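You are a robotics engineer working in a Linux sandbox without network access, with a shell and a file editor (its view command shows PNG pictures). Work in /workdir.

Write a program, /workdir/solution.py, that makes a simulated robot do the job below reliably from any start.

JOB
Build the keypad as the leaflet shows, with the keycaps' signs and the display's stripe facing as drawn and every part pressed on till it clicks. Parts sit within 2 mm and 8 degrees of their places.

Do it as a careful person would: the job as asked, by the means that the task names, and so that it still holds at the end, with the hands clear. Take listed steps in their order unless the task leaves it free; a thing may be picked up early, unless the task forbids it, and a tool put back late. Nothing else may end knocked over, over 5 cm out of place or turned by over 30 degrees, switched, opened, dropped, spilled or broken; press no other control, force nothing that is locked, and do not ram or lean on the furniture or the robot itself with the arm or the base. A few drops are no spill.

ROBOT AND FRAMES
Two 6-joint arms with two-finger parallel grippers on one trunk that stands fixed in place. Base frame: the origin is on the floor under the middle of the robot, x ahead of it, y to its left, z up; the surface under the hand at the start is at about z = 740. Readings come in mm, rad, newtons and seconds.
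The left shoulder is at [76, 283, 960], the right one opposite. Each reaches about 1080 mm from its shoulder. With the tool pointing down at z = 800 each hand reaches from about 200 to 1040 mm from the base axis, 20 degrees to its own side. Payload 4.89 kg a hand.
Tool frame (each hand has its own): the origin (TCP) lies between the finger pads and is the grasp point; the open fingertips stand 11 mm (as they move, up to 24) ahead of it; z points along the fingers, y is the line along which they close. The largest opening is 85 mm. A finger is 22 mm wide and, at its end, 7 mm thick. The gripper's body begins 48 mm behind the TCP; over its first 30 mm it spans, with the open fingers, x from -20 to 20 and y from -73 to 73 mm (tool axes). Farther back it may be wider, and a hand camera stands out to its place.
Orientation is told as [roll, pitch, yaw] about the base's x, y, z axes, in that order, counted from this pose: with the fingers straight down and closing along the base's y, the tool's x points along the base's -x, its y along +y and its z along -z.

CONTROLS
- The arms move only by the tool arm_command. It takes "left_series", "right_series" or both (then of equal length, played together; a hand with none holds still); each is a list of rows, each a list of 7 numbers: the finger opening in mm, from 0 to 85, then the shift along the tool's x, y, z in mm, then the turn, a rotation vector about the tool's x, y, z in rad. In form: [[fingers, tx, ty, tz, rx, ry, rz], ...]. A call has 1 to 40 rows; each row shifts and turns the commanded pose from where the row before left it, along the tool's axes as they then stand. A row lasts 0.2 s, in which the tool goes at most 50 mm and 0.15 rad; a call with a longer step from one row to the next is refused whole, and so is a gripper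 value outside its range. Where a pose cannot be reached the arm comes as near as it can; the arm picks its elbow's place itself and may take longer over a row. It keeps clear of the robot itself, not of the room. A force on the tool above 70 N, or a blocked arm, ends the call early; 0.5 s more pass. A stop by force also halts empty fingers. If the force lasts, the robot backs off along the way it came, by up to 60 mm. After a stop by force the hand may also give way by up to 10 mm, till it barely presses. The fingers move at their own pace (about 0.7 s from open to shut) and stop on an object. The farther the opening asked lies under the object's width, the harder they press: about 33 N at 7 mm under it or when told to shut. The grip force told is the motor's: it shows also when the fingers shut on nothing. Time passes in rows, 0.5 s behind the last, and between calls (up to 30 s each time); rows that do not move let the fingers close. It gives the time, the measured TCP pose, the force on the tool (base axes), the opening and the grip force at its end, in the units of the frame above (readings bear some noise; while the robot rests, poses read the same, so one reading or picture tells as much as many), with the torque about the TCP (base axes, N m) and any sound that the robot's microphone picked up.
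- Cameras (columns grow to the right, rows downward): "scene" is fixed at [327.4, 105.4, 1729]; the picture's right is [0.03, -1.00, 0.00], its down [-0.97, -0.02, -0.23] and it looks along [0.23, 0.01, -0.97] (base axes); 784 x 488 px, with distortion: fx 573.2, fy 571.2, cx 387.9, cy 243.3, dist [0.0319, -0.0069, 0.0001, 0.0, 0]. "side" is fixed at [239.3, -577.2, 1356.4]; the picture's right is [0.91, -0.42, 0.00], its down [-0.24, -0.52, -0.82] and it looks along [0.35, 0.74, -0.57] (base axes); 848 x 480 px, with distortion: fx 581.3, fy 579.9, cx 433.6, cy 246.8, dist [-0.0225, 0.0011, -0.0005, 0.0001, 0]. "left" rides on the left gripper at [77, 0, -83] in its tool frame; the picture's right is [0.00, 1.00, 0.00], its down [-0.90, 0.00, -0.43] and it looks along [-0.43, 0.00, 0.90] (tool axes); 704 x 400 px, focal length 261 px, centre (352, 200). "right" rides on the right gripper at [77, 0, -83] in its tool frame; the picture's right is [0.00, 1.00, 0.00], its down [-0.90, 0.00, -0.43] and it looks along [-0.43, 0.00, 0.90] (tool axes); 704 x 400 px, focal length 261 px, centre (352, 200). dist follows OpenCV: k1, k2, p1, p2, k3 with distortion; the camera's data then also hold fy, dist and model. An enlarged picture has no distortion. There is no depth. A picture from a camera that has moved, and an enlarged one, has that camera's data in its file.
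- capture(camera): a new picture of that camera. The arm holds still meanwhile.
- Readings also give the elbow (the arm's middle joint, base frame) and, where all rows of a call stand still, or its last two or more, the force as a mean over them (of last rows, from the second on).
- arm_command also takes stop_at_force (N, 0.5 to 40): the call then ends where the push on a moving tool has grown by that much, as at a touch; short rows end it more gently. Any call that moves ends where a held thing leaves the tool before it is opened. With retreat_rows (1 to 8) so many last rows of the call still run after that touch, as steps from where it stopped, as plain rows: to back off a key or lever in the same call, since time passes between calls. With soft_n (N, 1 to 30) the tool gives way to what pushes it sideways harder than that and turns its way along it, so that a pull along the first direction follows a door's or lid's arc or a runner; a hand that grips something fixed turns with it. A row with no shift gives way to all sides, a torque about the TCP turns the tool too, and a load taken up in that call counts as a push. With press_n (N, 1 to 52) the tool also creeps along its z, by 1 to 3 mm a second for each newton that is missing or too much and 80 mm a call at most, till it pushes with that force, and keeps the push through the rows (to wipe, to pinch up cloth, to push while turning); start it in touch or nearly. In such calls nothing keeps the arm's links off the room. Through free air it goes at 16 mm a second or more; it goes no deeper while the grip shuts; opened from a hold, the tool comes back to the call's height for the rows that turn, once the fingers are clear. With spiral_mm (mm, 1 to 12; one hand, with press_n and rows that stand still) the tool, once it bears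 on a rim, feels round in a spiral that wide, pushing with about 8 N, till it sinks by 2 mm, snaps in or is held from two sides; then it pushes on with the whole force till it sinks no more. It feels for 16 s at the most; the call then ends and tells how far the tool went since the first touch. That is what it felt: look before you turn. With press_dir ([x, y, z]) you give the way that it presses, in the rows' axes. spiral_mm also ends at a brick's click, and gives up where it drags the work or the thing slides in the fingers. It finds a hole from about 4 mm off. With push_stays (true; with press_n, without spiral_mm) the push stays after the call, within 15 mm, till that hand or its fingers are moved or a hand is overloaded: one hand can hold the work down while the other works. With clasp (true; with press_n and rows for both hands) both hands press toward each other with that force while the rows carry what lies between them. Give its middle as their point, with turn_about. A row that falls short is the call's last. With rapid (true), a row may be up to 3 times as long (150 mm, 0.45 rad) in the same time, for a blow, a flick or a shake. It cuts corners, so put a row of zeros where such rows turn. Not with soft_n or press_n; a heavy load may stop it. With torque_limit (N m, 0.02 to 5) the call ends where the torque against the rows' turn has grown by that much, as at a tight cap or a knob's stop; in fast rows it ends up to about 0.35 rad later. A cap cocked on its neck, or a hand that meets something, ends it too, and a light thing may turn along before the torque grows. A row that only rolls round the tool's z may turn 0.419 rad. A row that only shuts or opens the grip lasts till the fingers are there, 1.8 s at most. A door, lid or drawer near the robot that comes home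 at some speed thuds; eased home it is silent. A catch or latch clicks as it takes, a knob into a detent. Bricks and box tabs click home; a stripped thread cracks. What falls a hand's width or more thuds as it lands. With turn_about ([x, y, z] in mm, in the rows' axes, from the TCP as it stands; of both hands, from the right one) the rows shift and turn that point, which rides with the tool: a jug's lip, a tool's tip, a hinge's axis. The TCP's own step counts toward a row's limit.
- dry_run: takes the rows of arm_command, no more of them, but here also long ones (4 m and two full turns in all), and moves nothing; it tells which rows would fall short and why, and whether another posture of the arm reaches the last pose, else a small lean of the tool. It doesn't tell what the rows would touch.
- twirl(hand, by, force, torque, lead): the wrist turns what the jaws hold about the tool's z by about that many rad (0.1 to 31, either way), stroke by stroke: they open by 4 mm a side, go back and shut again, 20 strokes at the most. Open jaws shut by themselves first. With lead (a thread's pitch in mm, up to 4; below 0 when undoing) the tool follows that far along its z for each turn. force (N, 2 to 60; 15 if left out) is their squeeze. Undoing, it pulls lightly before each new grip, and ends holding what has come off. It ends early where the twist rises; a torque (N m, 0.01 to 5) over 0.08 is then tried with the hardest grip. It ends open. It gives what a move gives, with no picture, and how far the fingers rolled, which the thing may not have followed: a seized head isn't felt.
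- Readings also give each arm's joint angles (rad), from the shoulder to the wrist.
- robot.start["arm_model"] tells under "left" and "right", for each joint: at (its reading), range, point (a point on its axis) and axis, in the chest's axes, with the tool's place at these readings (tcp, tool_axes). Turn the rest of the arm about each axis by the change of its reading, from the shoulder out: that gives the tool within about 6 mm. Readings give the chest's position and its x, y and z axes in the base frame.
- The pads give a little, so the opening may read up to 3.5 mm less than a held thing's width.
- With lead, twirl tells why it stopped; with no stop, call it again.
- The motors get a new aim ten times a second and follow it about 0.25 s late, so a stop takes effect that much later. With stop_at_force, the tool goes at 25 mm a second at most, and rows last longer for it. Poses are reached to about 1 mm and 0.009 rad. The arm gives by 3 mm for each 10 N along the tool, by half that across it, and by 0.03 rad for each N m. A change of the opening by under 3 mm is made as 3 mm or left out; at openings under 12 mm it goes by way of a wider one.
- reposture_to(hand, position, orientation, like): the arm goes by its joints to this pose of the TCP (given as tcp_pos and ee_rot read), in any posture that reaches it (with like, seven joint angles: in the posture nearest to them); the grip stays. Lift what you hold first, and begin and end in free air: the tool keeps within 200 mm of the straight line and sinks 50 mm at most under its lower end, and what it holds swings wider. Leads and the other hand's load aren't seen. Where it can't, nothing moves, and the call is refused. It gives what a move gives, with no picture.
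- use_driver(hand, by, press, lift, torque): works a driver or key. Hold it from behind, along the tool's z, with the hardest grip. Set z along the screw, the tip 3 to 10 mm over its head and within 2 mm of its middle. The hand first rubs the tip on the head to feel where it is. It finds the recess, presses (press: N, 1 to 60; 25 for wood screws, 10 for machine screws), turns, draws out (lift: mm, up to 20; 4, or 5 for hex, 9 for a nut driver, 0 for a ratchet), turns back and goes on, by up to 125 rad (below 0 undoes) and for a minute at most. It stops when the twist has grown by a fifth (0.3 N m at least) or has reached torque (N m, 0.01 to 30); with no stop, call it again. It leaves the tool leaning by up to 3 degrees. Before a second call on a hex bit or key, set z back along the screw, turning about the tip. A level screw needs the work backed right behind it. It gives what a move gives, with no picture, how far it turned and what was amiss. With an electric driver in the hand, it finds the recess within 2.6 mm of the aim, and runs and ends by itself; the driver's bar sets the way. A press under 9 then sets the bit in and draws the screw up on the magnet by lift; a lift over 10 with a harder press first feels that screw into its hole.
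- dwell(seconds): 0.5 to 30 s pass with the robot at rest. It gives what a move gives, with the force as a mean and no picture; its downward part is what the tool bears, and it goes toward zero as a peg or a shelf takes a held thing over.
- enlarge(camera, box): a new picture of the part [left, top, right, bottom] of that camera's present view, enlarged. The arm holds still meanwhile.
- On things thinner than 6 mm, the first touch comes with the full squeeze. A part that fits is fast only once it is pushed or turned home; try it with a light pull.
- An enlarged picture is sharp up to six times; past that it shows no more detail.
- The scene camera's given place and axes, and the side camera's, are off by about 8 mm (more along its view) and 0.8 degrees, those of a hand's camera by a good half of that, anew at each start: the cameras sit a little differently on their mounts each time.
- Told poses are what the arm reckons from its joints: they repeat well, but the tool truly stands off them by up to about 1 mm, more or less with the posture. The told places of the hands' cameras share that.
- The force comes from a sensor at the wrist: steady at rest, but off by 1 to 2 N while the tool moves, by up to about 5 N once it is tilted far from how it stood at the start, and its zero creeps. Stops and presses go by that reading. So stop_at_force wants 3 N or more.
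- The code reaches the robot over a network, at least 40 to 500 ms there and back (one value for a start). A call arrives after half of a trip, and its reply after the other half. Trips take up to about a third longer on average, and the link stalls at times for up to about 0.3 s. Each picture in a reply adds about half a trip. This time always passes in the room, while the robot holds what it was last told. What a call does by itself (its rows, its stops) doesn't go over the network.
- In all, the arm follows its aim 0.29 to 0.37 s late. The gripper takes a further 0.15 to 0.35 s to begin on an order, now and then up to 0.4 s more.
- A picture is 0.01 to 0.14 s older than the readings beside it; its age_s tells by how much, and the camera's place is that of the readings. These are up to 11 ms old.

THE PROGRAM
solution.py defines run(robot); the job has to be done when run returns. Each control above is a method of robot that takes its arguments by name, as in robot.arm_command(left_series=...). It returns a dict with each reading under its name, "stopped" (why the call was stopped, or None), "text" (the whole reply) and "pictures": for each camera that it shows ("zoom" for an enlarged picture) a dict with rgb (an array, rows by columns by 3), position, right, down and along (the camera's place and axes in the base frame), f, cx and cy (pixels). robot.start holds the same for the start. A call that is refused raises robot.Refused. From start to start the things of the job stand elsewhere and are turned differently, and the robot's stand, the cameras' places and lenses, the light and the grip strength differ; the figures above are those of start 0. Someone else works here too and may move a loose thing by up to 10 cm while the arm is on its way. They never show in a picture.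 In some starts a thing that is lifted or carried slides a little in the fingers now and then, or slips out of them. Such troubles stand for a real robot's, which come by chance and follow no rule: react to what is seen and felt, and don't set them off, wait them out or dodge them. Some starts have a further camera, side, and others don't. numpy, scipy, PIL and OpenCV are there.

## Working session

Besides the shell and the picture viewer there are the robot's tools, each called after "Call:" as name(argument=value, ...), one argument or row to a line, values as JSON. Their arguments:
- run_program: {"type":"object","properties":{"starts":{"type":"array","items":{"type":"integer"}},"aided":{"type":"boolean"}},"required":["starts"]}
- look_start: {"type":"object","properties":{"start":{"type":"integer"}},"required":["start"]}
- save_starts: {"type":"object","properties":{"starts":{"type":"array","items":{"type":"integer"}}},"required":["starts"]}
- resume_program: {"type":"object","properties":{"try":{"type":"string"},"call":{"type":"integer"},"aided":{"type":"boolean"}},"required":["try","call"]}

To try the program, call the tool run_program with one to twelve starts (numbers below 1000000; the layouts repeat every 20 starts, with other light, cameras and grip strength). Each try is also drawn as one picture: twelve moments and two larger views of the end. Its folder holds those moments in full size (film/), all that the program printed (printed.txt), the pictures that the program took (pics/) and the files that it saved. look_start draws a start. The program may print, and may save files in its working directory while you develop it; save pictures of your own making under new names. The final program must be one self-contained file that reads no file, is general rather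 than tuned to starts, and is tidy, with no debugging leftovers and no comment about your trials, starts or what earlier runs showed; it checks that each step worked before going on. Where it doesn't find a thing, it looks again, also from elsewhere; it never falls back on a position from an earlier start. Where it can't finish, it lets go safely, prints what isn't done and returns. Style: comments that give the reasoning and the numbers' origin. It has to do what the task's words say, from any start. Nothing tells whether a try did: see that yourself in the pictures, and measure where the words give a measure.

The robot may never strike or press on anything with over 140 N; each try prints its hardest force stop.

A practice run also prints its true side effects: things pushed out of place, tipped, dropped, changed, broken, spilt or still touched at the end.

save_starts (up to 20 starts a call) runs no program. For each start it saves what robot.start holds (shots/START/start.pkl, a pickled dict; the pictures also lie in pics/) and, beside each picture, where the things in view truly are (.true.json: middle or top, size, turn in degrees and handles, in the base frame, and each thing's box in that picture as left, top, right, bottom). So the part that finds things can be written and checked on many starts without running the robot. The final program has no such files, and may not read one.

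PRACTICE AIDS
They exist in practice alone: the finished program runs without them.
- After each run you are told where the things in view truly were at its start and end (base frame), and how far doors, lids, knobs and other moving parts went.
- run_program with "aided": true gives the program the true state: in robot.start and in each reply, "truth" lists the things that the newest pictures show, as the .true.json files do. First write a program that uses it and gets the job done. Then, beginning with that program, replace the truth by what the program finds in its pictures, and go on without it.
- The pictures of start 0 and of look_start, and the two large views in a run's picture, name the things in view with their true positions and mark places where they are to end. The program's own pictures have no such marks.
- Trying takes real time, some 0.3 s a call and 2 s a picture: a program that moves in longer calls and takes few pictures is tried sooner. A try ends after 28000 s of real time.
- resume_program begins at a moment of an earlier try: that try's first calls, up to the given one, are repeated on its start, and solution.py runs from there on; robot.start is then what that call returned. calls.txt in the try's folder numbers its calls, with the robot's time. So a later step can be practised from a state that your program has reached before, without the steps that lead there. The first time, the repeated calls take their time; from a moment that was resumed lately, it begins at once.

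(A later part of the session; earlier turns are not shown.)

```bash
cd /workdir && sed -n 305,392p src/d_job.py; cat src/x_inject.py src/dbg.py
```

```text
        better, share = fit([hand.look(kind.middle(frame), kind.zoom)], kind.shape, frame, doubt, 1.6)
        print("second", P6(better), round(share, 2))  #DBG
        if share < 0.6 or not hand.settle(better @ inverse(frame) @ grasp, step=5, stop_at_force=8):
            return None
        hand.grip(0)
        if abs(hand.gap - kind.width) > 1.2:
            hand.grip(kind.opening)
            return None
        self.loose.remove(sighting)
        held = inverse(hand.pose) @ better
        held[1, 3] = 0  # the fingers have centred it
        return held

    def fetch(self, step):
        """Take a part for this step with the nearer hand. Gives its pose in that hand."""
        def order(sighting):
            at = sighting.at
            return at[0] < TABLE_EDGE, self.hand_for(at) is not self.active, apart(at, self.case[:2, 3])

        tried = self.case[:2, 3]
        for _ in range(3):
            if not any(each.kind is step.kind for each in self.loose):
                print("EVENT survey")  #DBG
                for view in self.survey():
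                    self.note(view)
            sighting = min((each for each in self.loose if each.kind is step.kind), key=order, default=None)
            if sighting is None:
                break
            hand = self.use(self.hand_for(sighting.at))
            held = self.take(hand, step, sighting.at)
            if held is not None:
                return held
            print("EVENT take failed")  #DBG
            again, tried = apart(tried, sighting.at) < 10, sighting.at
            if again:
                break
            self.note(self.look_down(hand, sighting.at))  # someone may have moved it
        raise Astray(tried, hemmed_in=True)

    def free_spot(self, hand, lean):
        """The nearest pose at table height, leaning sideways so much, with room for part and hand."""
        length = 200 if lean > 0.75 else 0  # a hand that leans far lies low over so much of the table

        def cost(option):
            x, y, side = option
            lane = [(x, y + side * along) for along in range(0, length + 1, 25)]
            gaps = [self.case_clearance(at) - 15 - 100 * self.case_lost for at in lane]
            gaps += [apart(at, other.at) - other.kind.radius for at in lane for other in self.loose]
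            gaps += [self.leaflet_foot(at[1]) - x - 15 for at in lane]
            gaps.append(600 - abs(y + 1.7 * side * length))  # keeps the wrist over the table
            return apart((x, y), hand.at) + 20 * max(0, 45 - min(gaps))

        reachable = itertools.product(range(400, 641, 20), hand.sign * np.arange(0, 361, 20), (-1, 1))
        x, y, side = min(reachable, key=cost)
        return pose((x, y, hand.plate_z - CASE_HEIGHT), side * QUARTER, lean)

    def put_down(self, hand, kind, held):
        """Set the held part on a free spot, as upright as the hand can. Gives where it then lies."""
        spot = self.free_spot(hand, righting(held)[0])
        lowest = np.vstack([kind.body(held), rectangle(22, 22)])  # the part or a fingertip
        hang_now, hang_then = (-(lowest @ frame[2, :3]).min() for frame in (hand.pose, spot))
        print("EVENT put down", P6(spot), round(hang_now, 1), round(hang_then, 1))  #DBG
        height = TRAVEL_Z + max(0, hang_now - 7)
        hand.move(shifted(hand.aim, z=max(0, height - hand.at[2])), step=15)
        # The hand keeps its lean on the way, and changes it only over the free spot.
        leaning = pose(-hand.aim[:3, 3]) @ hand.aim
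        hand.move(pose((*spot[:2, 3], height), yaw_of(spot) - hand.yaw) @ leaning, step=25)
        hand.move(shifted(spot, z=hang_then + 25))
        if hand.move(shifted(spot, z=hang_then + 5), step=4, stop_at_force=6):
            hand.touch(10)
        print("set at", P6(hand.pose @ held), hand.at[2] - spot[2, 3] - hang_then)  #DBG
        hand.grip(hand.gap + 12)
        self.rise(hand)
        return kind.middle(spot @ held)

    # ------------------------------------------------------------ getting a dropped part back

    def surroundings(self, loose):
        """The case as built so far, and these loose parts."""
        top = rectangle(*CASE_SIZE)
        things = [(("wall",), np.vstack([top - (0, 0, 0.1), top - (0, 0, CASE_HEIGHT)])), (("plate",), top)]
        things += [(("hole",), hole + (0, 0, 0.01)) for hole in HOLES]
        things += [(("steel",), drum(*size, 8) + (*shaft, 0))
                   for shaft in SHAFTS for size in ((13, 2), (6.5, 13))]  # the nut and the shaft
        for step in self.done:
            shape = step.kind.shape
            for paint, corners in zip(shape.paints, shape.solids + shape.marks):
                things.append(((paint,), np.maximum(apply(step.seat, corners), (-math.inf, -math.inf, 0))))

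_bring, _run, _RNG, _SEEN = Job.bring, run, [None], set()
def bring(job, hand, step, held):
    rng = _RNG[0]
    if step.label not in _SEEN and rng.random() < (0.3 if step.kind is SWITCH else 0.8):
        _SEEN.add(step.label)
        job.rise(hand)
        goal = job.case @ job.best_seat(hand, step, held)[1] @ inverse(held)
        way = goal[:2, 3] - hand.at[:2]
        d = way / np.linalg.norm(way)
        spot = goal[:2, 3] - d * min(rng.uniform(0, 90), np.linalg.norm(way))
        yaw = yaw_of(goal) + rng.uniform(-.4, .4)
        hand.move(pose((*(spot - 45 * d), TRAVEL_Z), yaw), step=25)
        hand.holding = False
        hand.move(pose((*(spot + 5 * d), TRAVEL_Z), yaw), step=rng.uniform(5, 14), opening=hand.gap + 8)
        print("EVENT lost inject")
        raise Astray(hand.at)
    _SEEN.add(step.label)
    return _bring(job, hand, step, held)
Job.bring = bring
def run(robot):
    _RNG[0] = np.random.default_rng(int(robot.start["pictures"]["scene"]["rgb"].sum()) % 100000)
    _run(robot)
    print("The keypad: end")

import pickle,builtins
_LOG=open('log.txt','w',buffering=1) if __name__!='solution' else None
def print(*a,**k):
    builtins.print(*a,**k,file=_LOG)
    if str(a[0]).startswith(DBG['say']): builtins.print(DBG['n'],DBG['tag'],*a)
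np.set_printoptions(suppress=True,linewidth=200,precision=2)
DBG=dict(views=[],n=0,tag='',cases=[],truth=None,grasp={},say=('Not ','The keypad'))
def P6(T): return '(%.1f %.1f %.1f | %.1f %.1f %.1f)'%(*T[:3,3],*np.degrees(Rotation.from_matrix(T[:3,:3]).as_euler('xyz')))
def dbg_call(h,rows,options,r):
    DBG['n']+=1; DBG['truth']=r.get('truth')
    snd='HEARD '+str(r['heard']) if r.get('heard') else ''
    print('   #%d'%DBG['n'],h.side[0],len(rows),P6(h.pose),'gap',h.gap,'F',h.force,options or '',(r['stopped'] or '')[:95],snd)
def dbg_view(h,pic):
    DBG['n']+=1; print('   #%d view %d'%(DBG['n'],len(DBG['views'])))
    DBG['views'].append(dict(n=DBG['n'],pic={k:v for k,v in pic.items() if k!='rgb'},side=h.side,pose=h.pose.copy(),gap=h.gap,mount=h.mount.copy(),tag=DBG['tag']))
def dbg_save(job=None):
    pickle.dump(dict(views=DBG['views'],cases=DBG['cases'],mounts={h.side:h.mount for h in job.hands} if job else None),open('log.pkl','wb'))
def dbg_state(job,hand,kind,near,nviews,**more):
    DBG['cases'].append(dict(case=job.case.copy(),done=len(job.done),loose=[(s.kind.name,s.at.copy()) for s in job.loose],leaflet=job.leaflet,kind=kind.name,near=np.array(near),plate_z=hand.plate_z,views=list(range(len(DBG['views'])-nviews,len(DBG['views']))),truth=DBG['truth'],**more))
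```

```bash
cd /workdir && cat src/b2_stray.py
```

```text
# ---------------------------------------------------------------- finding a part that lies anyhow

# Each paint's tint (as from tints) and its spread, taken from close-ups. White differs from the
# plate by little, so the greys are shifted by what the plate shows in the same picture.
PAINTS = dict(wood=((0, 0, -0.1), (0.04, 0.06, 0.35)),
              plate=((-0.17, -0.30, -0.14), (0.025, 0.03, 0.28)),
              wall=((-0.06, -0.13, -0.3), (0.05, 0.07, 0.25)),
              hole=((-0.35, -0.1, -1.1), (0.22, 0.17, 0.6)),
              steel=((-0.15, -0.27, -0.2), (0.04, 0.05, 0.5)),
              white=((-0.11, -0.21, 0), (0.04, 0.05, 0.5)),
              black=((-0.13, -0.23, -1.3), (0.1, 0.14, 0.4)),
              red=((0.95, -0.15, -0.7), (0.25, 0.15, 0.5)),
              orange=((0.49, 0.65, -0.5), (0.1, 0.25, 0.5)),
              yellow=((0.07, 1.0, -0.3), (0.1, 0.3, 0.5)),
              brass=((0.1, 0.8, -0.3), (0.17, 0.35, 0.6)),
              green=((-0.85, 0.38, -0.7), (0.2, 0.15, 0.5)),
              blue=((-0.6, -0.85, -0.6), (0.15, 0.15, 0.5)),
              purple=((0.25, -0.92, -0.8), (0.12, 0.17, 0.5)))
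GREYS = ("plate", "wall", "steel", "white", "black")


def depth_outside(solid, points):
    """How far the points lie outside a convex solid (a little less by its corners)."""
    planes = np.unique(ConvexHull(solid).equations.round(4), axis=0)
    return (points @ planes[:, :3].T + planes[:, 3]).max(-1)


class Skin:
    """Points strewn evenly over a part's surface, with their normals and paints."""

    def __init__(self, kind, count=500):
        shape, hulls = kind.shape, [ConvexHull(solid) for solid in kind.shape.solids]
        self.area = sum(hull.area for hull in hulls) / count  # mm^2 a point
        points, normals, paints = [], [], []
        for hull, paint in zip(hulls, shape.paints):
            a, b, c = hull.points[hull.simplices].transpose(1, 0, 2)
            areas = norm(np.cross(b - a, c - a), axis=1).cumsum() / 2
            ticks = np.arange(0.5, areas[-1] / self.area)
            face = np.searchsorted(areas, ticks * self.area)
            far, across = np.outer((0.7549, 0.5698), ticks)[..., None] % 1  # the R2 sequence
            strewn = a[face] + np.sqrt(far) * ((b - a)[face] + across * (c - b)[face])
            bare = np.ones(len(ticks), bool)
            for other in hulls:
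                bare &= other is hull or depth_outside(other.points, strewn) > 0.05
            points.append(strewn[bare])
            normals.append(hull.equations[face[bare], :3])
            paints += [paint] * bare.sum()
        self.points, self.normals = np.vstack(points), np.vstack(normals)
        for mark, paint in zip(shape.marks, shape.paints[len(hulls):]):
            for n in np.flatnonzero(self.normals[:, 2] * facing(mark) > 0.99):
                if cv2.pointPolygonTest(mark[:, :2].astype("f4"), self.points[n, :2].tolist(), False) > 0:
                    paints[n] = paint
        self.palette, self.paints = np.unique(paints, return_inverse=True)


class Surroundings:
    """What is known to stand on the table: convex solids, each with the paints that it may show."""

    def __init__(self, things, table):
        self.things, self.table = sorted(things, key=lambda thing: thing[1][:, 2].max()), table

    def room_round(self, middle):
        """A function that tells how far points within 160 mm are from the nearest thing (6 at most)."""
        size = np.array([320, 320, 64])  # of a grid of 1 mm
        corner = np.r_[middle[:2] - 160, self.table - 10]
        field = np.tile(np.minimum(np.arange(size[2], dtype="f4") - 10, 6), (*size[:2], 1))
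        for _, solid in self.things:
            low, high = np.clip((solid.min(0) - 6, solid.max(0) + 7) - corner, 0, size).astype(int)
            box = tuple(map(slice, low, high))
            if np.ptp(solid[:, 2]) > 0.1 and (high > low).all():
                grid = np.mgrid[box].transpose(1, 2, 3, 0) + corner
                field[box] = np.minimum(field[box], depth_outside(solid, grid))
        return lambda at: map_coordinates(field, np.moveaxis(at - corner, -1, 0), order=1, mode="nearest")

    def evidence(self, view, palette):
        """For each paint and pixel: 1 if it shows that paint rather than what ought to be there,
        -1 for the reverse, 0 if there's no telling. Also the height of what ought to be there."""
        things = [(("wood",), level([(0, 0)], self.table))] + self.things
        index = np.zeros(view.hidden.shape, "u1")
        for n, (_, solid) in enumerate(self.things, 1):
            cv2.fillConvexPoly(index, view.silhouette(solid), n)
        tint = tints(view)
        ought = {paint: np.array([paint in paints for paints, _ in things])[index] for paint in PAINTS}
        plate = ought["plate"] & (view.hidden == 0)
        cast = (np.median(tint[plate], 0) - PAINTS["plate"][0]) * (1, 1, 0) if plate.sum() > 2000 else 0

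        def density(paint):
            usual, spread = PAINTS[paint]
            off = (((tint - usual - cast * (paint in GREYS)) / spread) ** 2).sum(2)
            return (1 + off / 6) ** -4.5 / np.prod(spread)  # Student's t: shade and glare give long tails

        # Outlines are known to about a millimetre, so either side's paint will do near them.
        brush = np.ones((2 * round(0.5 * view.scale()) + 3,) * 2)
        known = np.max([density(paint) * cv2.dilate(where.astype("u1"), brush)
                        for paint, where in ought.items() if where.any()], 0)
        gains = np.array([(seen - known) / (seen + known + 3) for seen in map(density, palette)])
        heights = np.array([solid[:, 2].max() for _, solid in things])
        return (gains * (view.hidden == 0)).astype("f4"), heights[index]


def suspects(kind, views, around, grid):
    """(strength, point) where on a grid the views show the part's paints and nothing explains them."""
    points = grid.reshape(-1, 3)
    total, count = np.zeros((2, len(points)))
    for view in views:
        gains, heights = around.evidence(view, set(kind.shape.paints))
        blurred = cv2.GaussianBlur(gains.max(0), (0, 0), 4 * view.scale())
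        pixels = view.project(points)
        x, y = np.clip(pixels, 0, view.size - 1).astype(int).T
        shown = view.shows(pixels) & (heights[y, x] < points[:, 2] + 9)
        total, count = total + blurred[y, x] * shown, count + shown
    strength = (total / np.maximum(count, 1)).reshape(grid.shape[:2])  # glare moves from view to view
    peaks = (strength > 0.1) & (strength == cv2.dilate(strength, np.ones((9, 9))))
    return zip(strength[peaks], grid[peaks])


def likeness(skin, sights, frames):
    """For each pose, how many mm^2 in the pictures speak for the part lying there, less those against."""
    turned = frames[:, :3, :3].transpose(0, 2, 1).astype("f4")
    points = skin.points.astype("f4") @ turned + frames[:, None, :3, 3].astype("f4")
    total = np.zeros(len(frames))
    for view, gains, heights in sights:
        toward = (turned @ (view.camera[:3, 3] - frames[:, :3, 3])[..., None])[..., 0]
        shown = toward / norm(toward, axis=1, keepdims=True) @ skin.normals.T
        which, point = np.nonzero(shown > 0.1)
        at = points[which, point]
        x, y = np.clip(view.project(at) + 0.5, 0, view.size - 1).astype(int).T
        gain = gains[skin.paints[point], y, x]
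        gain[(gain < 0) & (at[:, 2] < heights[y, x])] *= 0.2  # there the part may be hidden
        total += np.bincount(which, gain * shown[which, point], len(frames))
    return total * skin.area / len(sights)


def bore_shows(views, frame):
    """Above 0 if a knob's underside, where it is in sight, has the dark bore that its top lacks."""
    total = 0
    for view in views:
        eye = apply(inverse(frame), view.camera[:3, 3])
        rings = [view.project(apply(frame, circle(diameter))).astype(int) for diameter in (3, 13)]
        if -eye[2] > 0.2 * norm(eye) and view.shows(rings[1]).all():
            middle, rim = (np.median(view.lab[ring[:, 1], ring[:, 0], 0]) + 1 for ring in rings)
            total += math.log(rim / middle) - 0.2
    return total


def find_pose(kind, views, around, near, dice):
    """The pose of a part that lies near a point, any way up, and its fit by colour and by outline.

    Thousands of random poses are scored by colour. The best are jostled, ever more gently,
    and the last few are laid on the edges. Then all is done again from where that ended.
    """
    skin, room = Skin(kind), around.room_round(near)
    sights = [(view, *around.evidence(view, skin.palette)) for view in views]
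    middle = pose((0, 0, kind.height / 2))

    def score(frames):
        sunk = -room(skin.points[::6] @ frames[:, :3, :3].transpose(0, 2, 1) + frames[:, None, :3, 3])
        mm2 = likeness(skin, sights, frames) - 6 * skin.area * np.clip((sunk - 1) / 8, 0, 0.5).sum(1)
        return mm2 / (skin.area * len(skin.points) / 4)  # a quarter of a surface shows at a time

    def jostled(frames, shift, turn):
        steps = np.tile(np.eye(4), (len(frames), 1, 1))
        steps[:, :3, :3] = Rotation.from_rotvec(dice.normal(0, turn, (len(frames), 3))).as_matrix()
        steps[:, :3, 3] = dice.normal(0, shift, (len(frames), 3))
        return frames @ middle @ steps @ inverse(middle)

    results = []
    for spread in (9, 3, 3):
        frames = jostled(np.tile(pose(near) @ inverse(middle), (4000, 1, 1)), spread, 3)
        scores = score(frames)
        for kept, shift in zip((300, 150, 100, 60, 40, 30, 20, 12), (3, 2, 1.5, 1.2, 1, 0.8, 0.6, 0.4)):
            frames = frames[np.argsort(-scores)[:kept]]
            tries = jostled(np.repeat(frames, 1800 // kept, 0), shift, shift / 7).reshape(kept, -1, 4, 4)
            tries[:, 0] = frames
            scores = score(tries.reshape(-1, 4, 4)).reshape(kept, -1)
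            frames, scores = tries[np.arange(kept), scores.argmax(1)], scores.max(1)
        for frame in frames:
            frame, share = fit(views, kind.shape, frame, (1.5, 1.5, 1.5, 0.15, 0.15, 0.15), 1.6)
            results.append((frame, score(frame[None])[0], share))
        frame, colour, share = max(results, key=lambda result: result[1] + result[2])
        near = kind.middle(frame)
        print("   pose", P6(frame @ middle), round(colour, 2), round(share, 2))  #DBG
        if colour < -0.1 or (share > 0.6 and spread < 9):  # plainly not there, or plainly found
            break
    flipped = frame @ pose((0, 0, kind.height), roll=math.pi)
    if kind is KNOB and bore_shows(views, flipped) > bore_shows(views, frame):
        frame = flipped
    return frame, colour, share


# ---------------------------------------------------------------- gripping a part that lies anyhow

LEAN_BACK, LEAN_OVER = math.radians(-35), math.radians(65)  # farther, camera or wrist meet the table


def righting(held):
    """The lean at which to set a held part down, and a cost for what is then left to do.

    A part that ends within 35 degrees of upright falls on its foot. One that can't be brought
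    so far is stood on its side (92 degrees, as a keycap rests), to be taken a second time.
    """
    if abs(held[1, 2]) > 0.7:  # held by top and underside: no lean turns it up
        return 0.0, 8.0
    tilt = wrap(math.atan2(-held[0, 2], held[2, 2]) - 0.6) + 0.6  # toward the camera
    options = []
    for rest, cost, slack in ((0, 0, math.radians(35)), (math.radians(92), 4, 0.1)):
        lean = np.clip(tilt - rest, LEAN_BACK / 2, LEAN_OVER)
        left = abs(tilt - rest - lean)
        options.append((lean, cost + 3 * left + 4 * (left > slack)))
    return min(options, key=lambda option: option[1])


def hand_cloud(width, opening):
    """Points on the hand's underside and flanks, with all that the fingers sweep as they close."""
    points = []
    for z in np.r_[0:24:2, 24:45:3]:
        outer = opening / 2 + np.interp(z, (3, 6, 12, 30, 36), (7, 11, 14, 15, 20))
        points += [(x, y, z) for x in np.linspace(-11, 11, 9) for y in np.linspace(width / 2, outer, 5)
                   if z == 0 or abs(x) == 11 or y == outer]
    points += [(x, y, z) for x, z, half in ((-20, 70, 65), (20, 70, 65), (-100, 88, 30), (54, 112, 20))
               for y in np.linspace(0, half, 6)]  # the gripper's body, the camera, the wrist
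    return np.vstack([points, np.array(points) * (1, -1, 1)])


def closing_poses(kind, frame):
    """Poses at a part's middle whose fingers close on opposite faces, along a line not too steep."""
    if kind is KNOB:  # round: close level, or nearly so
        frame = frame @ pose(yaw=math.atan2(frame[2, 1], frame[2, 0]))
    lines = [(math.cos(a), math.sin(a), 0) for a in full_circle(min(kind.grip_turn, QUARTER))]
    return [pose(kind.middle(frame), math.atan2(-x, y), roll=math.asin(z))
            for x, y, z in np.array(lines + [(0, 0, 1), (0, 0, -1)]) @ frame[:3, :3].T if abs(z) < 0.75]


def free_grasps(kind, frame, room):
    """Grasps of a part however it lies, each as (cost, pose, opening, width).

    For each closing line and lean, the fingers take the place with most room and hold. The
    costs count a further round of taking and setting down as 4.
    """
    skin = Skin(kind, 1500)
    places = np.array([(x, 0, z) for x in np.arange(-16, 16.1, 1.5) for z in np.arange(-10, 18, 1.0)])
    leans = (LEAN_BACK, -0.45, -0.25, 0, 0.25, 0.5)
    for closing, lean in itertools.product(closing_poses(kind, frame), leans):
        base = closing @ pose(pitch=lean)
        points = apply(inverse(base) @ frame, skin.points)
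        width = np.ptp(points[:, 1])
        hold = 1  # the share of the lesser face that the pads cover
        for side in (-1, 1):
            face = points[side * points[:, 1] > (side * points[:, 1]).max() - 1.1]
            covered = (abs(face[:, 0] - places[:, :1]) < 10) & (face[:, 2] > places[:, 2:] + 1)
            hold = np.minimum(hold, covered.mean(1))
        enough = hold > (0.55 if kind is KNOB else 0.15)  # a round thing held off its middle squirts out
        if not enough.any():
            continue
        spots, hold = places[enough], hold[enough]
        set_down, to_do = righting(inverse(base) @ frame)
        # Set down, the part should reach the table before the finger's corner does.
        upward = pose(pitch=set_down)[2, :3]
        fall = (points @ upward).min() - (spots @ upward - 11 * abs(upward[0])) + 1
        for spare, cramped in ((10, 0), (4.5, 1)):
            gap = room(apply(base, spots[:, None] + hand_cloud(width, width + spare))).min(1)
            costs = (to_do + cramped + 0.5 * abs(lean) + 2 * abs(closing[2, 1]) + 0.5 * np.maximum(fall, 0)
                     + 8 * np.maximum(0.6 - hold, 0) + 0.03 * abs(spots[:, 0])
                     + np.maximum(2.5 - gap, 0) + 8 * np.maximum(1 - gap, 0))
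            n = costs.argmin()
            DBG["grasp"][round(costs[n], 4)] = np.array([np.degrees(lean), np.degrees(set_down), to_do, *spots[n][::2], hold[n], gap[n], fall[n], spare])  #DBG
            yield costs[n], base @ pose(spots[n]), width + spare, width
```

```bash
cd /workdir && cat src/b_vision.py; ls; ls dev
```

```text
# ---------------------------------------------------------------- measuring in a picture

class View:
    """A picture of a hand camera, with the pose of the hand that took it."""

    def __init__(self, picture, hand):
        self.rgb = picture["rgb"]
        self.lab = cv2.cvtColor(self.rgb.astype("f4") / 255, cv2.COLOR_RGB2Lab)
        self.size = np.array(self.rgb.shape[1::-1])
        self.f = picture["f"]
        self.centre = np.array([picture["cx"], picture["cy"]]) - 0.5  # to pixel middles
        self.hand, self.hand_pose = hand, hand.pose.copy()
        self.hidden = np.zeros(self.rgb.shape[:2], "u1")
        for finger in hand.fingers():
            self.hide(apply(self.hand_pose, finger))

    @property
    def camera(self):
        return self.hand_pose @ self.hand.mount

    def project(self, points):
        camera = self.camera
        local = (points - camera[:3, 3]) @ camera[:3, :3]
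        return local[..., :2] / np.maximum(local[..., 2:], 1) * self.f + self.centre

    def on_level(self, pixels, z):
        """Where the rays through these pixels meet the height z."""
        camera = self.camera
        flat = (np.asarray(pixels, float) - self.centre) / self.f
        rays = flat @ camera[:3, :2].T + camera[:3, 2]
        return camera[:3, 3] + rays * (z - camera[2, 3]) / rays[..., 2:]

    def scale(self, point=None):
        """Pixels per mm at this point, or on the table in the picture's middle."""
        camera = self.camera
        point = self.on_level(self.size / 2, TABLE_Z) if point is None else point
        return self.f / max((point - camera[:3, 3]) @ camera[:3, 2], 1)

    def silhouette(self, solid):
        return cv2.convexHull(np.clip(self.project(solid), -9000, 9000).astype("i4"))

    def hide(self, solid):
        """Take no edge from what this convex solid covers, nor from just beside it."""
        hull = self.silhouette(solid)
        cv2.fillConvexPoly(self.hidden, hull, 1)
        cv2.polylines(self.hidden, [hull], True, 1, 7)

    def contains(self, pixels):
        return ((pixels > 6) & (pixels < self.size - 7)).all(-1)

    def shows(self, pixels):
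        x, y = np.clip(pixels, 0, self.size - 1).astype(int).T
        return self.contains(pixels) & (self.hidden[y, x] == 0)


class Overhead(View):
    """A view redrawn as from straight above, 2 mm a pixel: true for all at the middle's height."""

    camera = None

    def __init__(self, view, middle, radius):
        self.camera, self.f = pose(middle + (0, 0, 1000), roll=math.pi), 500
        self.size = np.array([round(radius)] * 2)
        self.centre = self.size / 2
        pixels = view.project(self.on_level(np.indices(self.size)[::-1].transpose(1, 2, 0), middle[2]))
        smooth = cv2.GaussianBlur(view.lab, (0, 0), 0.7 * view.scale(middle))
        self.lab = cv2.remap(smooth, pixels.astype("f4"), None, cv2.INTER_LINEAR,
                             borderMode=cv2.BORDER_REPLICATE)
        self.hidden = (~view.shows(pixels.reshape(-1, 2))).reshape(self.size).astype("u1")


def outline(view, shape, frame, covered_too=False):
    """The two ends (in the shape's frame) of each short piece of edge that the view shows."""
    starts, ends, hulls = [], [], []
    eye = apply(inverse(frame), view.camera[:3, 3])
    for index, corners in enumerate(shape.solids[::1 if eye[2] > 0 else -1] + shape.marks):
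        solid = index < len(shape.solids)
        if solid:
            pixels = view.project(apply(frame, corners)).astype("f4")
            order = cv2.convexHull(pixels, returnPoints=False)[:, 0]
            corners = corners[order]
        elif facing(corners) * (eye - corners[0])[2] < 0.2 * norm(eye):  # seen edge on, or from behind
            continue
        sides = np.roll(corners, -1, 0) - corners
        lengths = norm(sides, axis=1)
        counts = np.where(lengths < 0.9, 0, np.maximum(1, np.rint(lengths / shape.piece))).astype(int)
        side = np.repeat(np.arange(len(corners)), counts)
        step = sides[side] / counts[side, None]
        middle = corners[side] + step * (np.concatenate([np.arange(n) for n in counts]) + 0.5)[:, None]
        spots = view.project(apply(frame, middle))
        seen = view.contains(spots) if covered_too else view.shows(spots)
        if solid:
            for nearer in hulls:
                seen &= [cv2.pointPolygonTest(nearer, spot, True) < -2 for spot in spots.tolist()]
            hulls.append(pixels[order])
        starts.append((middle - 0.4 * step)[seen])
        ends.append((middle + 0.4 * step)[seen])
    return np.vstack(starts), np.vstack(ends)


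def search(view, shape, frames, radius):
    """Of these poses, each shifted level by up to radius, the one that lies best on edges."""
    scale = view.scale(frames[0][:3, 3])
    stride = max(1, round(radius * scale / 45))  # keeps the shifts to about 90 x 90
    steps = math.ceil(radius * scale / stride)
    smooth = cv2.GaussianBlur(view.lab, (0, 0), max(1.2, stride, 0.25 * scale))
    dx, dy = (cv2.Sobel(smooth, cv2.CV_32F, *order) for order in ((1, 0), (0, 1)))
    pad = steps * stride
    strength = []
    for angle in np.arange(8) * math.pi / 8:
        # The root keeps a few strong edges from outvoting many weak ones.
        across = np.sqrt(norm(dx * math.cos(angle) + dy * math.sin(angle), axis=2))
        strength.append(np.pad(across * (view.hidden == 0), pad))
    best, best_score = frames[0], 0
    for frame in frames:
        a, b = (view.project(apply(frame, end)) for end in outline(view, shape, frame, True))
        ways = np.rint((np.arctan2(*(b - a).T[::-1]) + QUARTER) / (math.pi / 8)).astype(int) % 8
        score = np.zeros((2 * steps + 1,) * 2, "f4")
        for way, (x, y) in zip(ways, np.rint((a + b) / 2).astype(int)):
            score += strength[way][y:y + 2 * pad + 1:stride, x:x + 2 * pad + 1:stride]
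        score /= len(a) + 5
        if score.max() > best_score:
            row, column = np.unravel_index(score.argmax(), score.shape)
            pixel = view.project(frame[:3, 3]) + np.array([column, row]) * stride - pad
            best, best_score = frame.copy(), score.max()
            best[:3, 3] = view.on_level(pixel, frame[2, 3])
    return best


class Edges:
    """For each piece of a shape's outline, the colour edge within reach (pixels) of it in one view."""

    def __init__(self, view, shape, frame, reach):
        starts, ends = outline(view, shape, frame)
        self.view, self.expected = view, len(starts)
        self.points, self.pixels, self.normals = np.zeros((0, 3)), np.zeros((0, 2)), np.zeros((0, 2))
        if not self.expected:
            return
        a, b = view.project(apply(frame, starts)), view.project(apply(frame, ends))
        normals = (b - a)[:, ::-1] * (1, -1) / norm(b - a, axis=1, keepdims=True)
        offsets = np.arange(-reach - 3, reach + 3.01, 0.5)
        along = a[:, None] + (b - a)[:, None] * np.linspace(0, 1, 5)[:, None]
        samples = along[:, :, None] + normals[:, None, None] * offsets[:, None]
        profiles = cv2.remap(view.lab, samples.reshape(-1, len(offsets), 2).astype("f4"), None,
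                             cv2.INTER_LINEAR, borderMode=cv2.BORDER_REPLICATE)
        profiles = profiles.reshape(len(a), 5, -1, 3).mean(1)
        slope = 2 * norm(gaussian_filter1d(profiles, 2, axis=1, order=1), axis=2)
        peaks = (slope >= np.roll(slope, 1, 1)) & (slope >= np.roll(slope, -1, 1)) & (abs(offsets) <= reach)
        nearness = np.exp(-0.5 * (offsets / (0.8 * reach)) ** 2)
        rows, peak = np.arange(len(a)), np.maximum((slope * peaks * nearness).argmax(1), 1)
        before, top, after = (slope[rows, peak + k] for k in (-1, 0, 1))  # a parabola gives the fraction
        offset = offsets[peak] + 0.25 * (before - after) / np.minimum(before - 2 * top + after, -1e-6)
        found = peaks[rows, peak] & (top > 1.2)  # Lab units per pixel; grain and wood stay under it
        self.points = ((starts + ends) / 2)[found]
        self.pixels = ((a + b) / 2 + normals * offset[:, None])[found]
        self.normals = normals[found]

    def misses(self, frame):
        """How far (pixels) the outline at this pose lies from the edges."""
        return ((self.view.project(apply(frame, self.points)) - self.pixels) * self.normals).sum(1)


def fit(views, shape, frame, doubt, reach=1.2):
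    """Refine a pose on the edges within reach (mm); also give the share of outline that fits.

    doubt says how far the pose may be off along and about its own axes; 0 holds that fixed.
    """
    doubt = np.asarray(doubt, float)
    free = doubt > 0
    start, change = frame, np.zeros(6)

    def errors(values):
        change[free] = values
        trial = nudged(start, change)
        return np.concatenate([each.misses(trial) for each in edges] + [values / doubt[free]])

    for narrowing in (1, 0.6, 0.35, 0.25):
        edges = [Edges(view, shape, frame, max(2.0, narrowing * reach * view.scale(frame[:3, 3])))
                 for view in views]
        change[free] = least_squares(errors, change[free], loss="cauchy", f_scale=1.5 * narrowing + 0.3,
                                     x_scale=doubt[free], max_nfev=20).x
        frame = nudged(start, change)
    good = sum((abs(each.misses(frame)) < max(1.0, shape.slack * each.view.scale(frame[:3, 3]))).sum()
               for each in edges)
    return frame, good / max(sum(each.expected for each in edges), 12)


# ---------------------------------------------------------------- telling parts by colour

WOOD = np.array([0.16, 0.32, 5.0], "f4")  # the table's tint in plain light


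def tints(view):
    """log(red / green), log(green / blue) and log brightness, less those of the wood around.

    That takes out the camera's cast and the light's fall-off.
    """
    log = np.log(cv2.GaussianBlur(view.rgb.astype("f4"), (0, 0), 0.8) + 4)
    tint = np.dstack([log[..., 0] - log[..., 1], log[..., 1] - log[..., 2], log.mean(2)])
    woody = (abs(tint - WOOD) < (0.14, 0.16, 1.2)).all(2)
    usual = np.median(tint[woody], 0) if woody.sum() > 500 else WOOD
    wood = (norm((tint - usual)[..., :2], axis=2) < 0.1) & (tint[..., 2] > usual[2] - 0.7)

    def spread(image):
        small = cv2.resize(image.astype("f4"), None, fx=1 / 8, fy=1 / 8, interpolation=cv2.INTER_AREA)
        return cv2.GaussianBlur(small, (0, 0), 4)

    local = (spread(tint * wood[..., None]) + 0.002 * usual) / (spread(wood)[..., None] + 0.002)
    return tint - cv2.resize(local, tuple(view.size))


def colour_masks(tint):
    """Limits halfway between the parts' tints. Gold covers yellow and brass, also in glare."""
    a, b, light = tint.transpose(2, 0, 1)
    glare = (light > 0.15) & (a < -0.08) & (b > -0.08)
    return dict(red=(a > 0.4) & (b < 0.15 * a),
                orange=(a > 0.27) & (b > 0.2 * a) & (a > 0.4 * b),
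                gold=((b > 0.22) & (a > -0.3) & (a < 0.4 * b)) | glare,
                green=(a < -0.4) & (b > 0),
                blue=(b < -0.55) & (a < -0.22),
                purple=(b < -0.55) & (a > 0.03),
                white=(abs(a + 0.14) < 0.16) & (b < -0.13) & (b > -0.5) & (light > -0.4),
                dark=(light < -0.75) & (abs(a + 0.1) < 0.3) & (abs(b + 0.2) < 0.35))


@dataclass(eq=False)
class Sighting:
    kind: Kind
    at: np.ndarray


def patches(view):
    """Each patch that isn't wood, as its rim in pixels; with the picture's tints and colours."""
    tint = tints(view)
    masks = colour_masks(tint)
    foreign = np.any(list(masks.values()), 0) | (tint[..., 1] < -0.15)
    foreign = cv2.morphologyEx(foreign.astype("u1"), cv2.MORPH_CLOSE, np.ones((3, 3)))
    rims = cv2.findContours(foreign * (view.hidden == 0), cv2.RETR_EXTERNAL, cv2.CHAIN_APPROX_NONE)[0]
    return [rim[:, 0] for rim in rims if len(rim) >= 12], tint, masks


def sightings(view):
    """The loose parts that lie whole in the view, named by how much of each colour they show."""
    def flat(pixels):
        return view.on_level(pixels, TABLE_Z + 7)[:, :2].astype("f4")  # halfway up a part

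    rims, tint, masks = patches(view)
    result = []
    for rim in rims:
        middle, sides, _ = cv2.minAreaRect(flat(rim))
        if max(sides) > 65 or min(sides) < 9 or not view.shows(rim).all():
            continue
        inside = cv2.fillConvexPoly(np.zeros_like(view.hidden), cv2.convexHull(rim), 1) > 0
        area = cv2.contourArea(cv2.convexHull(flat(rim)))
        shown = {name: mask[inside].mean() * area for name, mask in masks.items()}
        # A dark sign is too small to keep its tint, but it dims the middle of a bright top.
        x, y = view.project(circle(4, 0, 8) + (*middle, TABLE_Z + 9)).astype(int).T
        dimming = np.percentile(tint[..., 2][inside], 75) - tint[y, x, 2].min()
        shown["sign"] = 30 * (dimming > 0.6 and shown["dark"] < 0.2 * area)
        kind = min(KINDS, key=lambda k: sum((math.sqrt(shown[name]) - math.sqrt(k.colours.get(name, 0))) ** 2
                                            for name in shown))
        alone = cv2.contourArea(cv2.convexHull(flat(view.project(kind.body(pose((*middle, TABLE_Z)))))))
        if area < 1.4 * alone:  # blur adds up to a fifth, a part that touches it a half or more
            result.append(Sighting(kind, np.array(middle)))
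    return result
dev
mk.sh
pics
runs
shots
solution.py
src
src_v1
src_v2
src_v3
start0
view
base.py
cal0.pkl
coarse.py
ev.py
ev2.py
grid.py
lib.py
mont.py
pics.py
sec.py
t1.py
t10.py
t11.py
t12.py
t13.py
t14.py
t15.py
t16.py
t17.py
t18.py
t19.py
t2.py
t20.py
t21.py
t22.py
t3.py
t4.py
t5.py
t6.py
t7.py
t8.py
t9.py
truth.py
vis0.py
```

```bash
cd /workdir && ls runs | tail -8; ls runs/025*14* | head -20; grep -n "EVENT" runs/025*14*/log.txt | tail -60 | cut -c1-200
```

```text
024_start10
024_start27
024_start8
024_start9
025_start11
025_start12
025_start13
025_start14
calls.txt
film
film.png
log.pkl
log.txt
pics
printed.txt
solution.py
908:EVENT examined [480.  -64.  748.3] (479.9 -65.4 745.9 | 0.1 0.0 -180.0) 0.97 0.94
988:EVENT lost inject
1007:EVENT examined [660.  108.  748.1] (660.1 108.1 745.3 | 0.2 0.3 -67.0) 0.86 0.95
1089:EVENT lost inject
1108:EVENT examined [588.  -56.  748.3] (586.6 -57.7 746.0 | -0.2 -0.2 -56.9) 0.92 0.9
1155:EVENT lost inject
1178:EVENT examined [624.  136.  748.1] (621.8 138.0 745.3 | 0.1 0.5 28.8) 0.79 0.93
1179:EVENT snatch (622.2 138.2 742.3 | 0.1 0.0 28.8) 0.4 [ 0.    0.47  0.    0.5  -3.    0.6   2.17 -1.11 10.  ]
1185:EVENT put down (620.0 200.0 740.1 | 0.0 -0.6 -90.0) 2.2 2.2
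1209:EVENT examined [620.  200.  748.1] (620.1 199.5 745.4 | 0.4 0.9 -89.4) 0.85 0.93
1256:EVENT lost inject
1279:EVENT examined [564.  140.  748.1] (562.3 138.4 744.9 | -178.6 -2.2 -138.4) 0.81 0.84
1280:EVENT snatch (555.6 145.8 742.9 | -2.2 0.0 -48.4) 12.3 [  0.    65.     9.28 -10.    -2.     0.33   2.01  -6.36  10.  ]
1287:EVENT put down (520.0 180.0 740.1 | 0.0 65.0 90.0) 3.3 17.7
1311:EVENT examined [520.  192.  748.1] (520.3 190.8 749.0 | 91.7 -0.4 -1.9) 0.86 0.67
1312:EVENT snatch (520.2 186.8 746.0 | -0.4 0.0 88.1) 1.5 [ 0.   65.    1.4  -4.   -3.    0.6   5.73 -0.03 10.  ]
1317:EVENT put down (520.0 180.0 740.1 | 0.0 65.0 90.0) 6.2 11.3
1341:EVENT examined [520.  188.  748.1] (519.9 186.7 745.2 | -0.2 -0.9 0.1) 0.78 0.89
1455:EVENT lost inject
1478:EVENT examined [576.   20.  770.9] (575.0 17.0 770.8 | -92.0 1.4 -33.5) 0.64 0.6
1479:EVENT snatch (572.3 12.8 767.8 | 0.0 0.0 -123.4) 25.7 [ 0.   65.    1.41  5.   -3.    0.57 -1.11  4.92  4.5 ]
1483:EVENT snatch failed 26.0 [-0.87 -1.3   5.73]
1507:EVENT examined [576.   16.  770.9] (574.6 17.4 771.2 | 94.3 -76.6 -37.5) 0.62 0.59
1508:EVENT snatch (571.6 12.8 767.2 | 0.0 0.0 56.7) 20.4 [ 0.   65.    1.36 -5.5  -4.    0.61 -0.93 -4.06 10.  ]
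1512:EVENT snatch failed 30.8 [-0.02  0.05  8.2 ]
1536:EVENT examined [576.   20.  770.9] (574.5 17.5 770.6 | 92.5 -23.5 146.2) 0.68 0.6
1537:EVENT snatch (571.0 12.0 766.6 | 0.0 0.0 -122.8) 26.3 [ 0.   65.    1.43  6.5  -4.    0.59 -1.19  6.6  10.  ]
1541:EVENT snatch failed 31.6 [-0.28 -0.51  6.07]
1565:EVENT examined [576.   16.  770.9] (574.4 17.5 770.8 | -85.8 -42.5 144.2) 0.67 0.61
1566:EVENT snatch (571.4 12.9 766.8 | -0.0 0.0 57.0) 21.9 [ 0.   65.    1.15 -5.5  -4.    0.6  -1.01 -3.58  4.5 ]
1570:EVENT snatch failed 26.5 [0.93 0.57 9.01]
1594:EVENT examined [576.   16.  770.9] (574.4 17.4 770.6 | -94.5 46.0 -36.5) 0.67 0.6
1595:EVENT snatch (571.4 12.8 767.6 | 0.0 0.0 56.8) 26.9 [  0.   -17.5    7.96  -5.5   -3.     0.55  -0.87  -3.42  10.  ]
1599:EVENT snatch failed 31.6 [-0.29 -0.79  6.86]
1623:EVENT examined [576.   16.  770.9] (574.6 17.4 770.9 | -85.6 57.5 150.5) 0.69 0.6
1624:EVENT snatch (571.5 12.8 766.9 | 0.0 0.0 56.8) 20.3 [ 0.   65.    1.19 -5.5  -4.    0.59 -0.93 -3.68 10.  ]
1628:EVENT snatch failed 31.6 [-0.15  0.39  8.63]
1652:EVENT examined [576.   16.  770.9] (574.3 17.1 771.3 | -89.4 -37.1 145.7) 0.63 0.59
1653:EVENT snatch (571.2 12.6 767.3 | 0.0 0.0 56.1) 19.5 [ 0.   65.    1.28 -5.5  -4.    0.59 -0.72 -3.92  4.5 ]
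1657:EVENT snatch failed 26.5 [0.61 0.46 8.85]
1681:EVENT examined [576.   16.  770.9] (574.6 17.4 771.0 | -92.8 41.8 -35.6) 0.64 0.6
1682:EVENT snatch (571.0 12.0 767.0 | 0.0 0.0 -123.7) 24.0 [ 0.   65.    1.42  6.5  -4.    0.57 -0.81  6.73  4.5 ]
1689:EVENT put down (600.0 -80.0 740.3 | -0.0 65.0 -90.0) 9.0 10.0
1713:EVENT examined [604.  -84.  748.3] (598.9 -83.0 766.9 | -38.3 7.8 15.7) 0.33 0.79
1729:EVENT examined [596.  -40.  748.3] (594.5 -44.9 768.7 | -101.5 46.8 -134.1) 0.43 0.54
1730:EVENT snatch (596.3 -46.2 762.3 | 0.0 -35.0 144.4) 0.5 [-35.    62.86   0.    -5.5   -4.     0.66   6.    -0.28  10.  ]
1734:EVENT snatch failed 31.6 [12.33 -8.3  22.2 ]
1758:EVENT examined [600.  -72.  770.9] (598.5 -75.8 770.9 | -92.8 61.2 178.3) 0.67 0.57
1759:EVENT snatch (598.6 -81.3 766.9 | 0.0 0.0 90.8) 26.9 [ 0.   65.    1.38 -5.5  -4.    0.59 -1.64 -4.07 10.  ]
1763:EVENT snatch failed 30.8 [0.3  0.49 8.61]
1787:EVENT examined [600.  -72.  770.9] (598.3 -75.4 770.6 | 85.4 61.6 -4.4) 0.6 0.59
1788:EVENT snatch (598.3 -80.9 766.6 | 0.0 0.0 89.7) 29.8 [ 0.   65.    1.19 -5.5  -4.    0.61 -1.88 -3.76  4.5 ]
1793:EVENT put down (540.0 -160.0 740.3 | -0.0 65.0 -90.0) 9.8 16.6
1817:EVENT examined [ 540.  -168.   748.3] (540.2 -168.4 749.4 | -179.8 -0.3 97.3) 0.96 0.72
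1818:EVENT snatch (540.2 -168.4 747.2 | 0.4 -25.8 3.0) 5.0 [-25.78  62.03   4.    -1.    -2.     0.57   1.94  -0.13  10.  ]
1823:EVENT put down (540.0 -160.0 740.3 | 0.0 61.9 -90.0) 5.2 10.7
1847:EVENT examined [ 540.  -160.   748.3] (539.8 -161.6 750.6 | -92.6 -36.2 1.2) 0.79 0.74
1848:EVENT snatch (539.9 -159.9 747.1 | 0.0 -14.3 -90.4) 0.9 [-14.32  65.     0.67  -2.5   -3.     0.66   4.07  -0.14  10.  ]
1853:EVENT put down (540.0 -160.0 740.3 | -0.0 65.0 -90.0) 7.2 11.8
1877:EVENT examined [ 540.  -164.   748.3] (540.0 -165.3 748.6 | 0.0 0.8 41.2) 0.86 0.77
```

```bash
cd /workdir && n=$(grep -n "#1205 " runs/025*14*/log.txt | cut -d: -f1); sed -n "$((n-6)),$((n+45))p" runs/025*14*/log.txt | cut -c1-220
```

```text
   #1201 r 15 (575.8 15.7 802.0 | 0.0 -0.1 6.3) gap 85.3 F [-0.5  0.4 -0.9]   
   #1202 view 322
case (573.2 55.9 759.9 | 0.0 0.0 113.4) (573.3 56.6 759.9 | 0.0 0.0 113.4) 1.0 66
   #1203 r 15 (575.7 15.8 801.9 | 0.1 -0.1 121.0) gap 85.3 F [-0.9  0.1 -0.8]   
   #1204 view 323
case (573.3 56.6 759.9 | 0.0 0.0 113.4) (572.8 56.4 759.9 | 0.0 0.0 113.4) 1.0 65
   #1205 r 4 (576.0 71.1 802.0 | 0.1 0.2 90.0) gap 85.3 F [-0.6  0.  -1. ]   
   #1206 view 324
case (572.8 56.4 759.9 | 0.0 0.0 113.4) (573.0 56.4 759.9 | 0.0 0.0 113.5) 1.0 61
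   pose (574.6 17.4 771.0 | -92.8 41.8 -35.6) 0.6 0.64
   pose (574.6 17.4 771.0 | -92.8 41.8 -35.6) 0.6 0.64
EVENT examined [576.   16.  770.9] (574.6 17.4 771.0 | -92.8 41.8 -35.6) 0.64 0.6
EVENT snatch (571.0 12.0 767.0 | 0.0 0.0 -123.7) 24.0 [ 0.   65.    1.42  6.5  -4.    0.57 -0.81  6.73  4.5 ]
   #1207 r 27 (571.1 11.0 802.2 | 0.0 -0.1 -123.7) gap 25.6 F [-0.7  0.2 -0.8]   
   #1208 r 3 (571.0 11.2 791.9 | 0.0 -0.1 -123.7) gap 25.2 F [-0.8 -0.2 -0.9] {'stop_at_force': 8}  
   #1209 r 9 (571.2 10.9 769.0 | -0.1 0.0 -123.7) gap 25.6 F [-1.7 -1.3  3. ] {'stop_at_force': 8}  
   #1210 r 1 (571.0 11.0 769.0 | -0.1 -0.1 -123.6) gap 25.6 F [-3.  -5.2  6.9]   
   #1211 r 1 (570.9 11.1 768.8 | -0.1 -0.1 -123.6) gap 26.0 F [-4.2 -6.1 11.4]   
   #1212 r 1 (569.7 12.3 769.0 | -0.4 -0.2 -123.4) gap 20.9 F [-5.8 -4.3 11.2]   
EVENT put down (600.0 -80.0 740.3 | -0.0 65.0 -90.0) 9.0 10.0
   #1213 r 2 (570.6 13.5 784.6 | 0.0 -0.1 -123.7) gap 20.9 F [-0.5  1.  -6.8]   
   #1214 r 5 (600.3 -80.3 790.9 | -0.1 0.0 -90.1) gap 21.1 F [-1.2  1.7 -6.5]   
   #1215 r 9 (600.3 -79.8 779.0 | 0.1 65.1 -89.8) gap 21.1 F [-1.4  4.   6.2]   
   #1216 r 5 (600.4 -79.8 778.4 | -0.2 64.6 -90.1) gap 21.1 F [ 1.   1.8 -4.1] {'stop_at_force': 6} stopped in row 3 (right hand): the force on the tool changed by as much as was asked; the comma 
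set at (601.6 -82.4 778.4 | -20.9 17.9 38.1) 28.161498780998684
   #1217 r 1 (600.0 -80.7 778.1 | -0.2 64.7 -90.1) gap 33.2 F [ 2.3  0.8 -1. ]   
   #1218 r 1 (600.2 -80.8 790.0 | -0.2 64.7 -90.1) gap 33.2 F [ 1.7  1.2 -1.6]   
   #1219 r 28 (601.2 -80.2 949.6 | 0.0 -0.1 68.6) gap 85.3 F [-1.1  0.6 -0.8]   
   #1220 view 325
   #1221 r 18 (601.5 -80.3 949.3 | 0.2 0.0 -68.6) gap 85.3 F [-1.3 -0.5 -1.4]   
   #1222 view 326
suspects [(0.76, array([604. , -84. , 748.3])), (0.56, array([596. , -40. , 748.3])), (0.02, array([556. , -76. , 748.3])), (-0.17, array([616. ,  56. , 770.9]))]
   #1223 r 8 (603.6 -83.8 801.7 | -0.1 0.4 -126.6) gap 85.3 F [-1.   0.2 -0.8]   
   #1224 view 327
   #1225 r 15 (603.6 -84.0 801.8 | 0.2 0.3 -11.8) gap 85.3 F [-0.9  0.  -1.4]   
   #1226 view 328
   #1227 r 15 (603.7 -84.0 801.8 | -0.1 -0.5 102.9) gap 85.3 F [-0.7 -0.3 -0.3]   
   #1228 view 329
   #1229 r 2 (603.9 -29.0 802.4 | 0.1 -0.2 89.9) gap 85.3 F [-0.9 -0.5 -1. ]   
   #1230 view 330
   pose (598.9 -83.0 766.5 | -35.0 8.3 18.2) 0.79 0.32
   pose (599.0 -85.8 766.4 | 25.7 20.3 152.2) 0.78 0.32
   pose (598.9 -83.0 766.9 | -38.3 7.8 15.7) 0.79 0.33
EVENT examined [604.  -84.  748.3] (598.9 -83.0 766.9 | -38.3 7.8 15.7) 0.33 0.79
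   #1231 r 27 (596.0 -40.4 801.9 | 0.0 0.1 -123.6) gap 85.3 F [-0.6 -0.1 -1. ]   
   #1232 view 331
case (573.0 56.4 759.9 | 0.0 0.0 113.5) (573.2 57.2 759.9 | 0.0 0.0 113.2) 0.28 32
   #1233 r 15 (595.7 -40.0 802.1 | 0.1 0.1 -8.9) gap 85.3 F [-1.3 -0.2 -0.8]   
   #1234 view 332
case (573.0 56.4 759.9 | 0.0 0.0 113.5) (573.6 55.0 759.9 | 0.0 0.0 113.3) 0.25 32
   #1235 r 15 (595.5 -39.9 801.9 | 0.1 -0.2 105.4) gap 85.3 F [-0.7 -0.3 -1.3]   
   #1236 view 333
```

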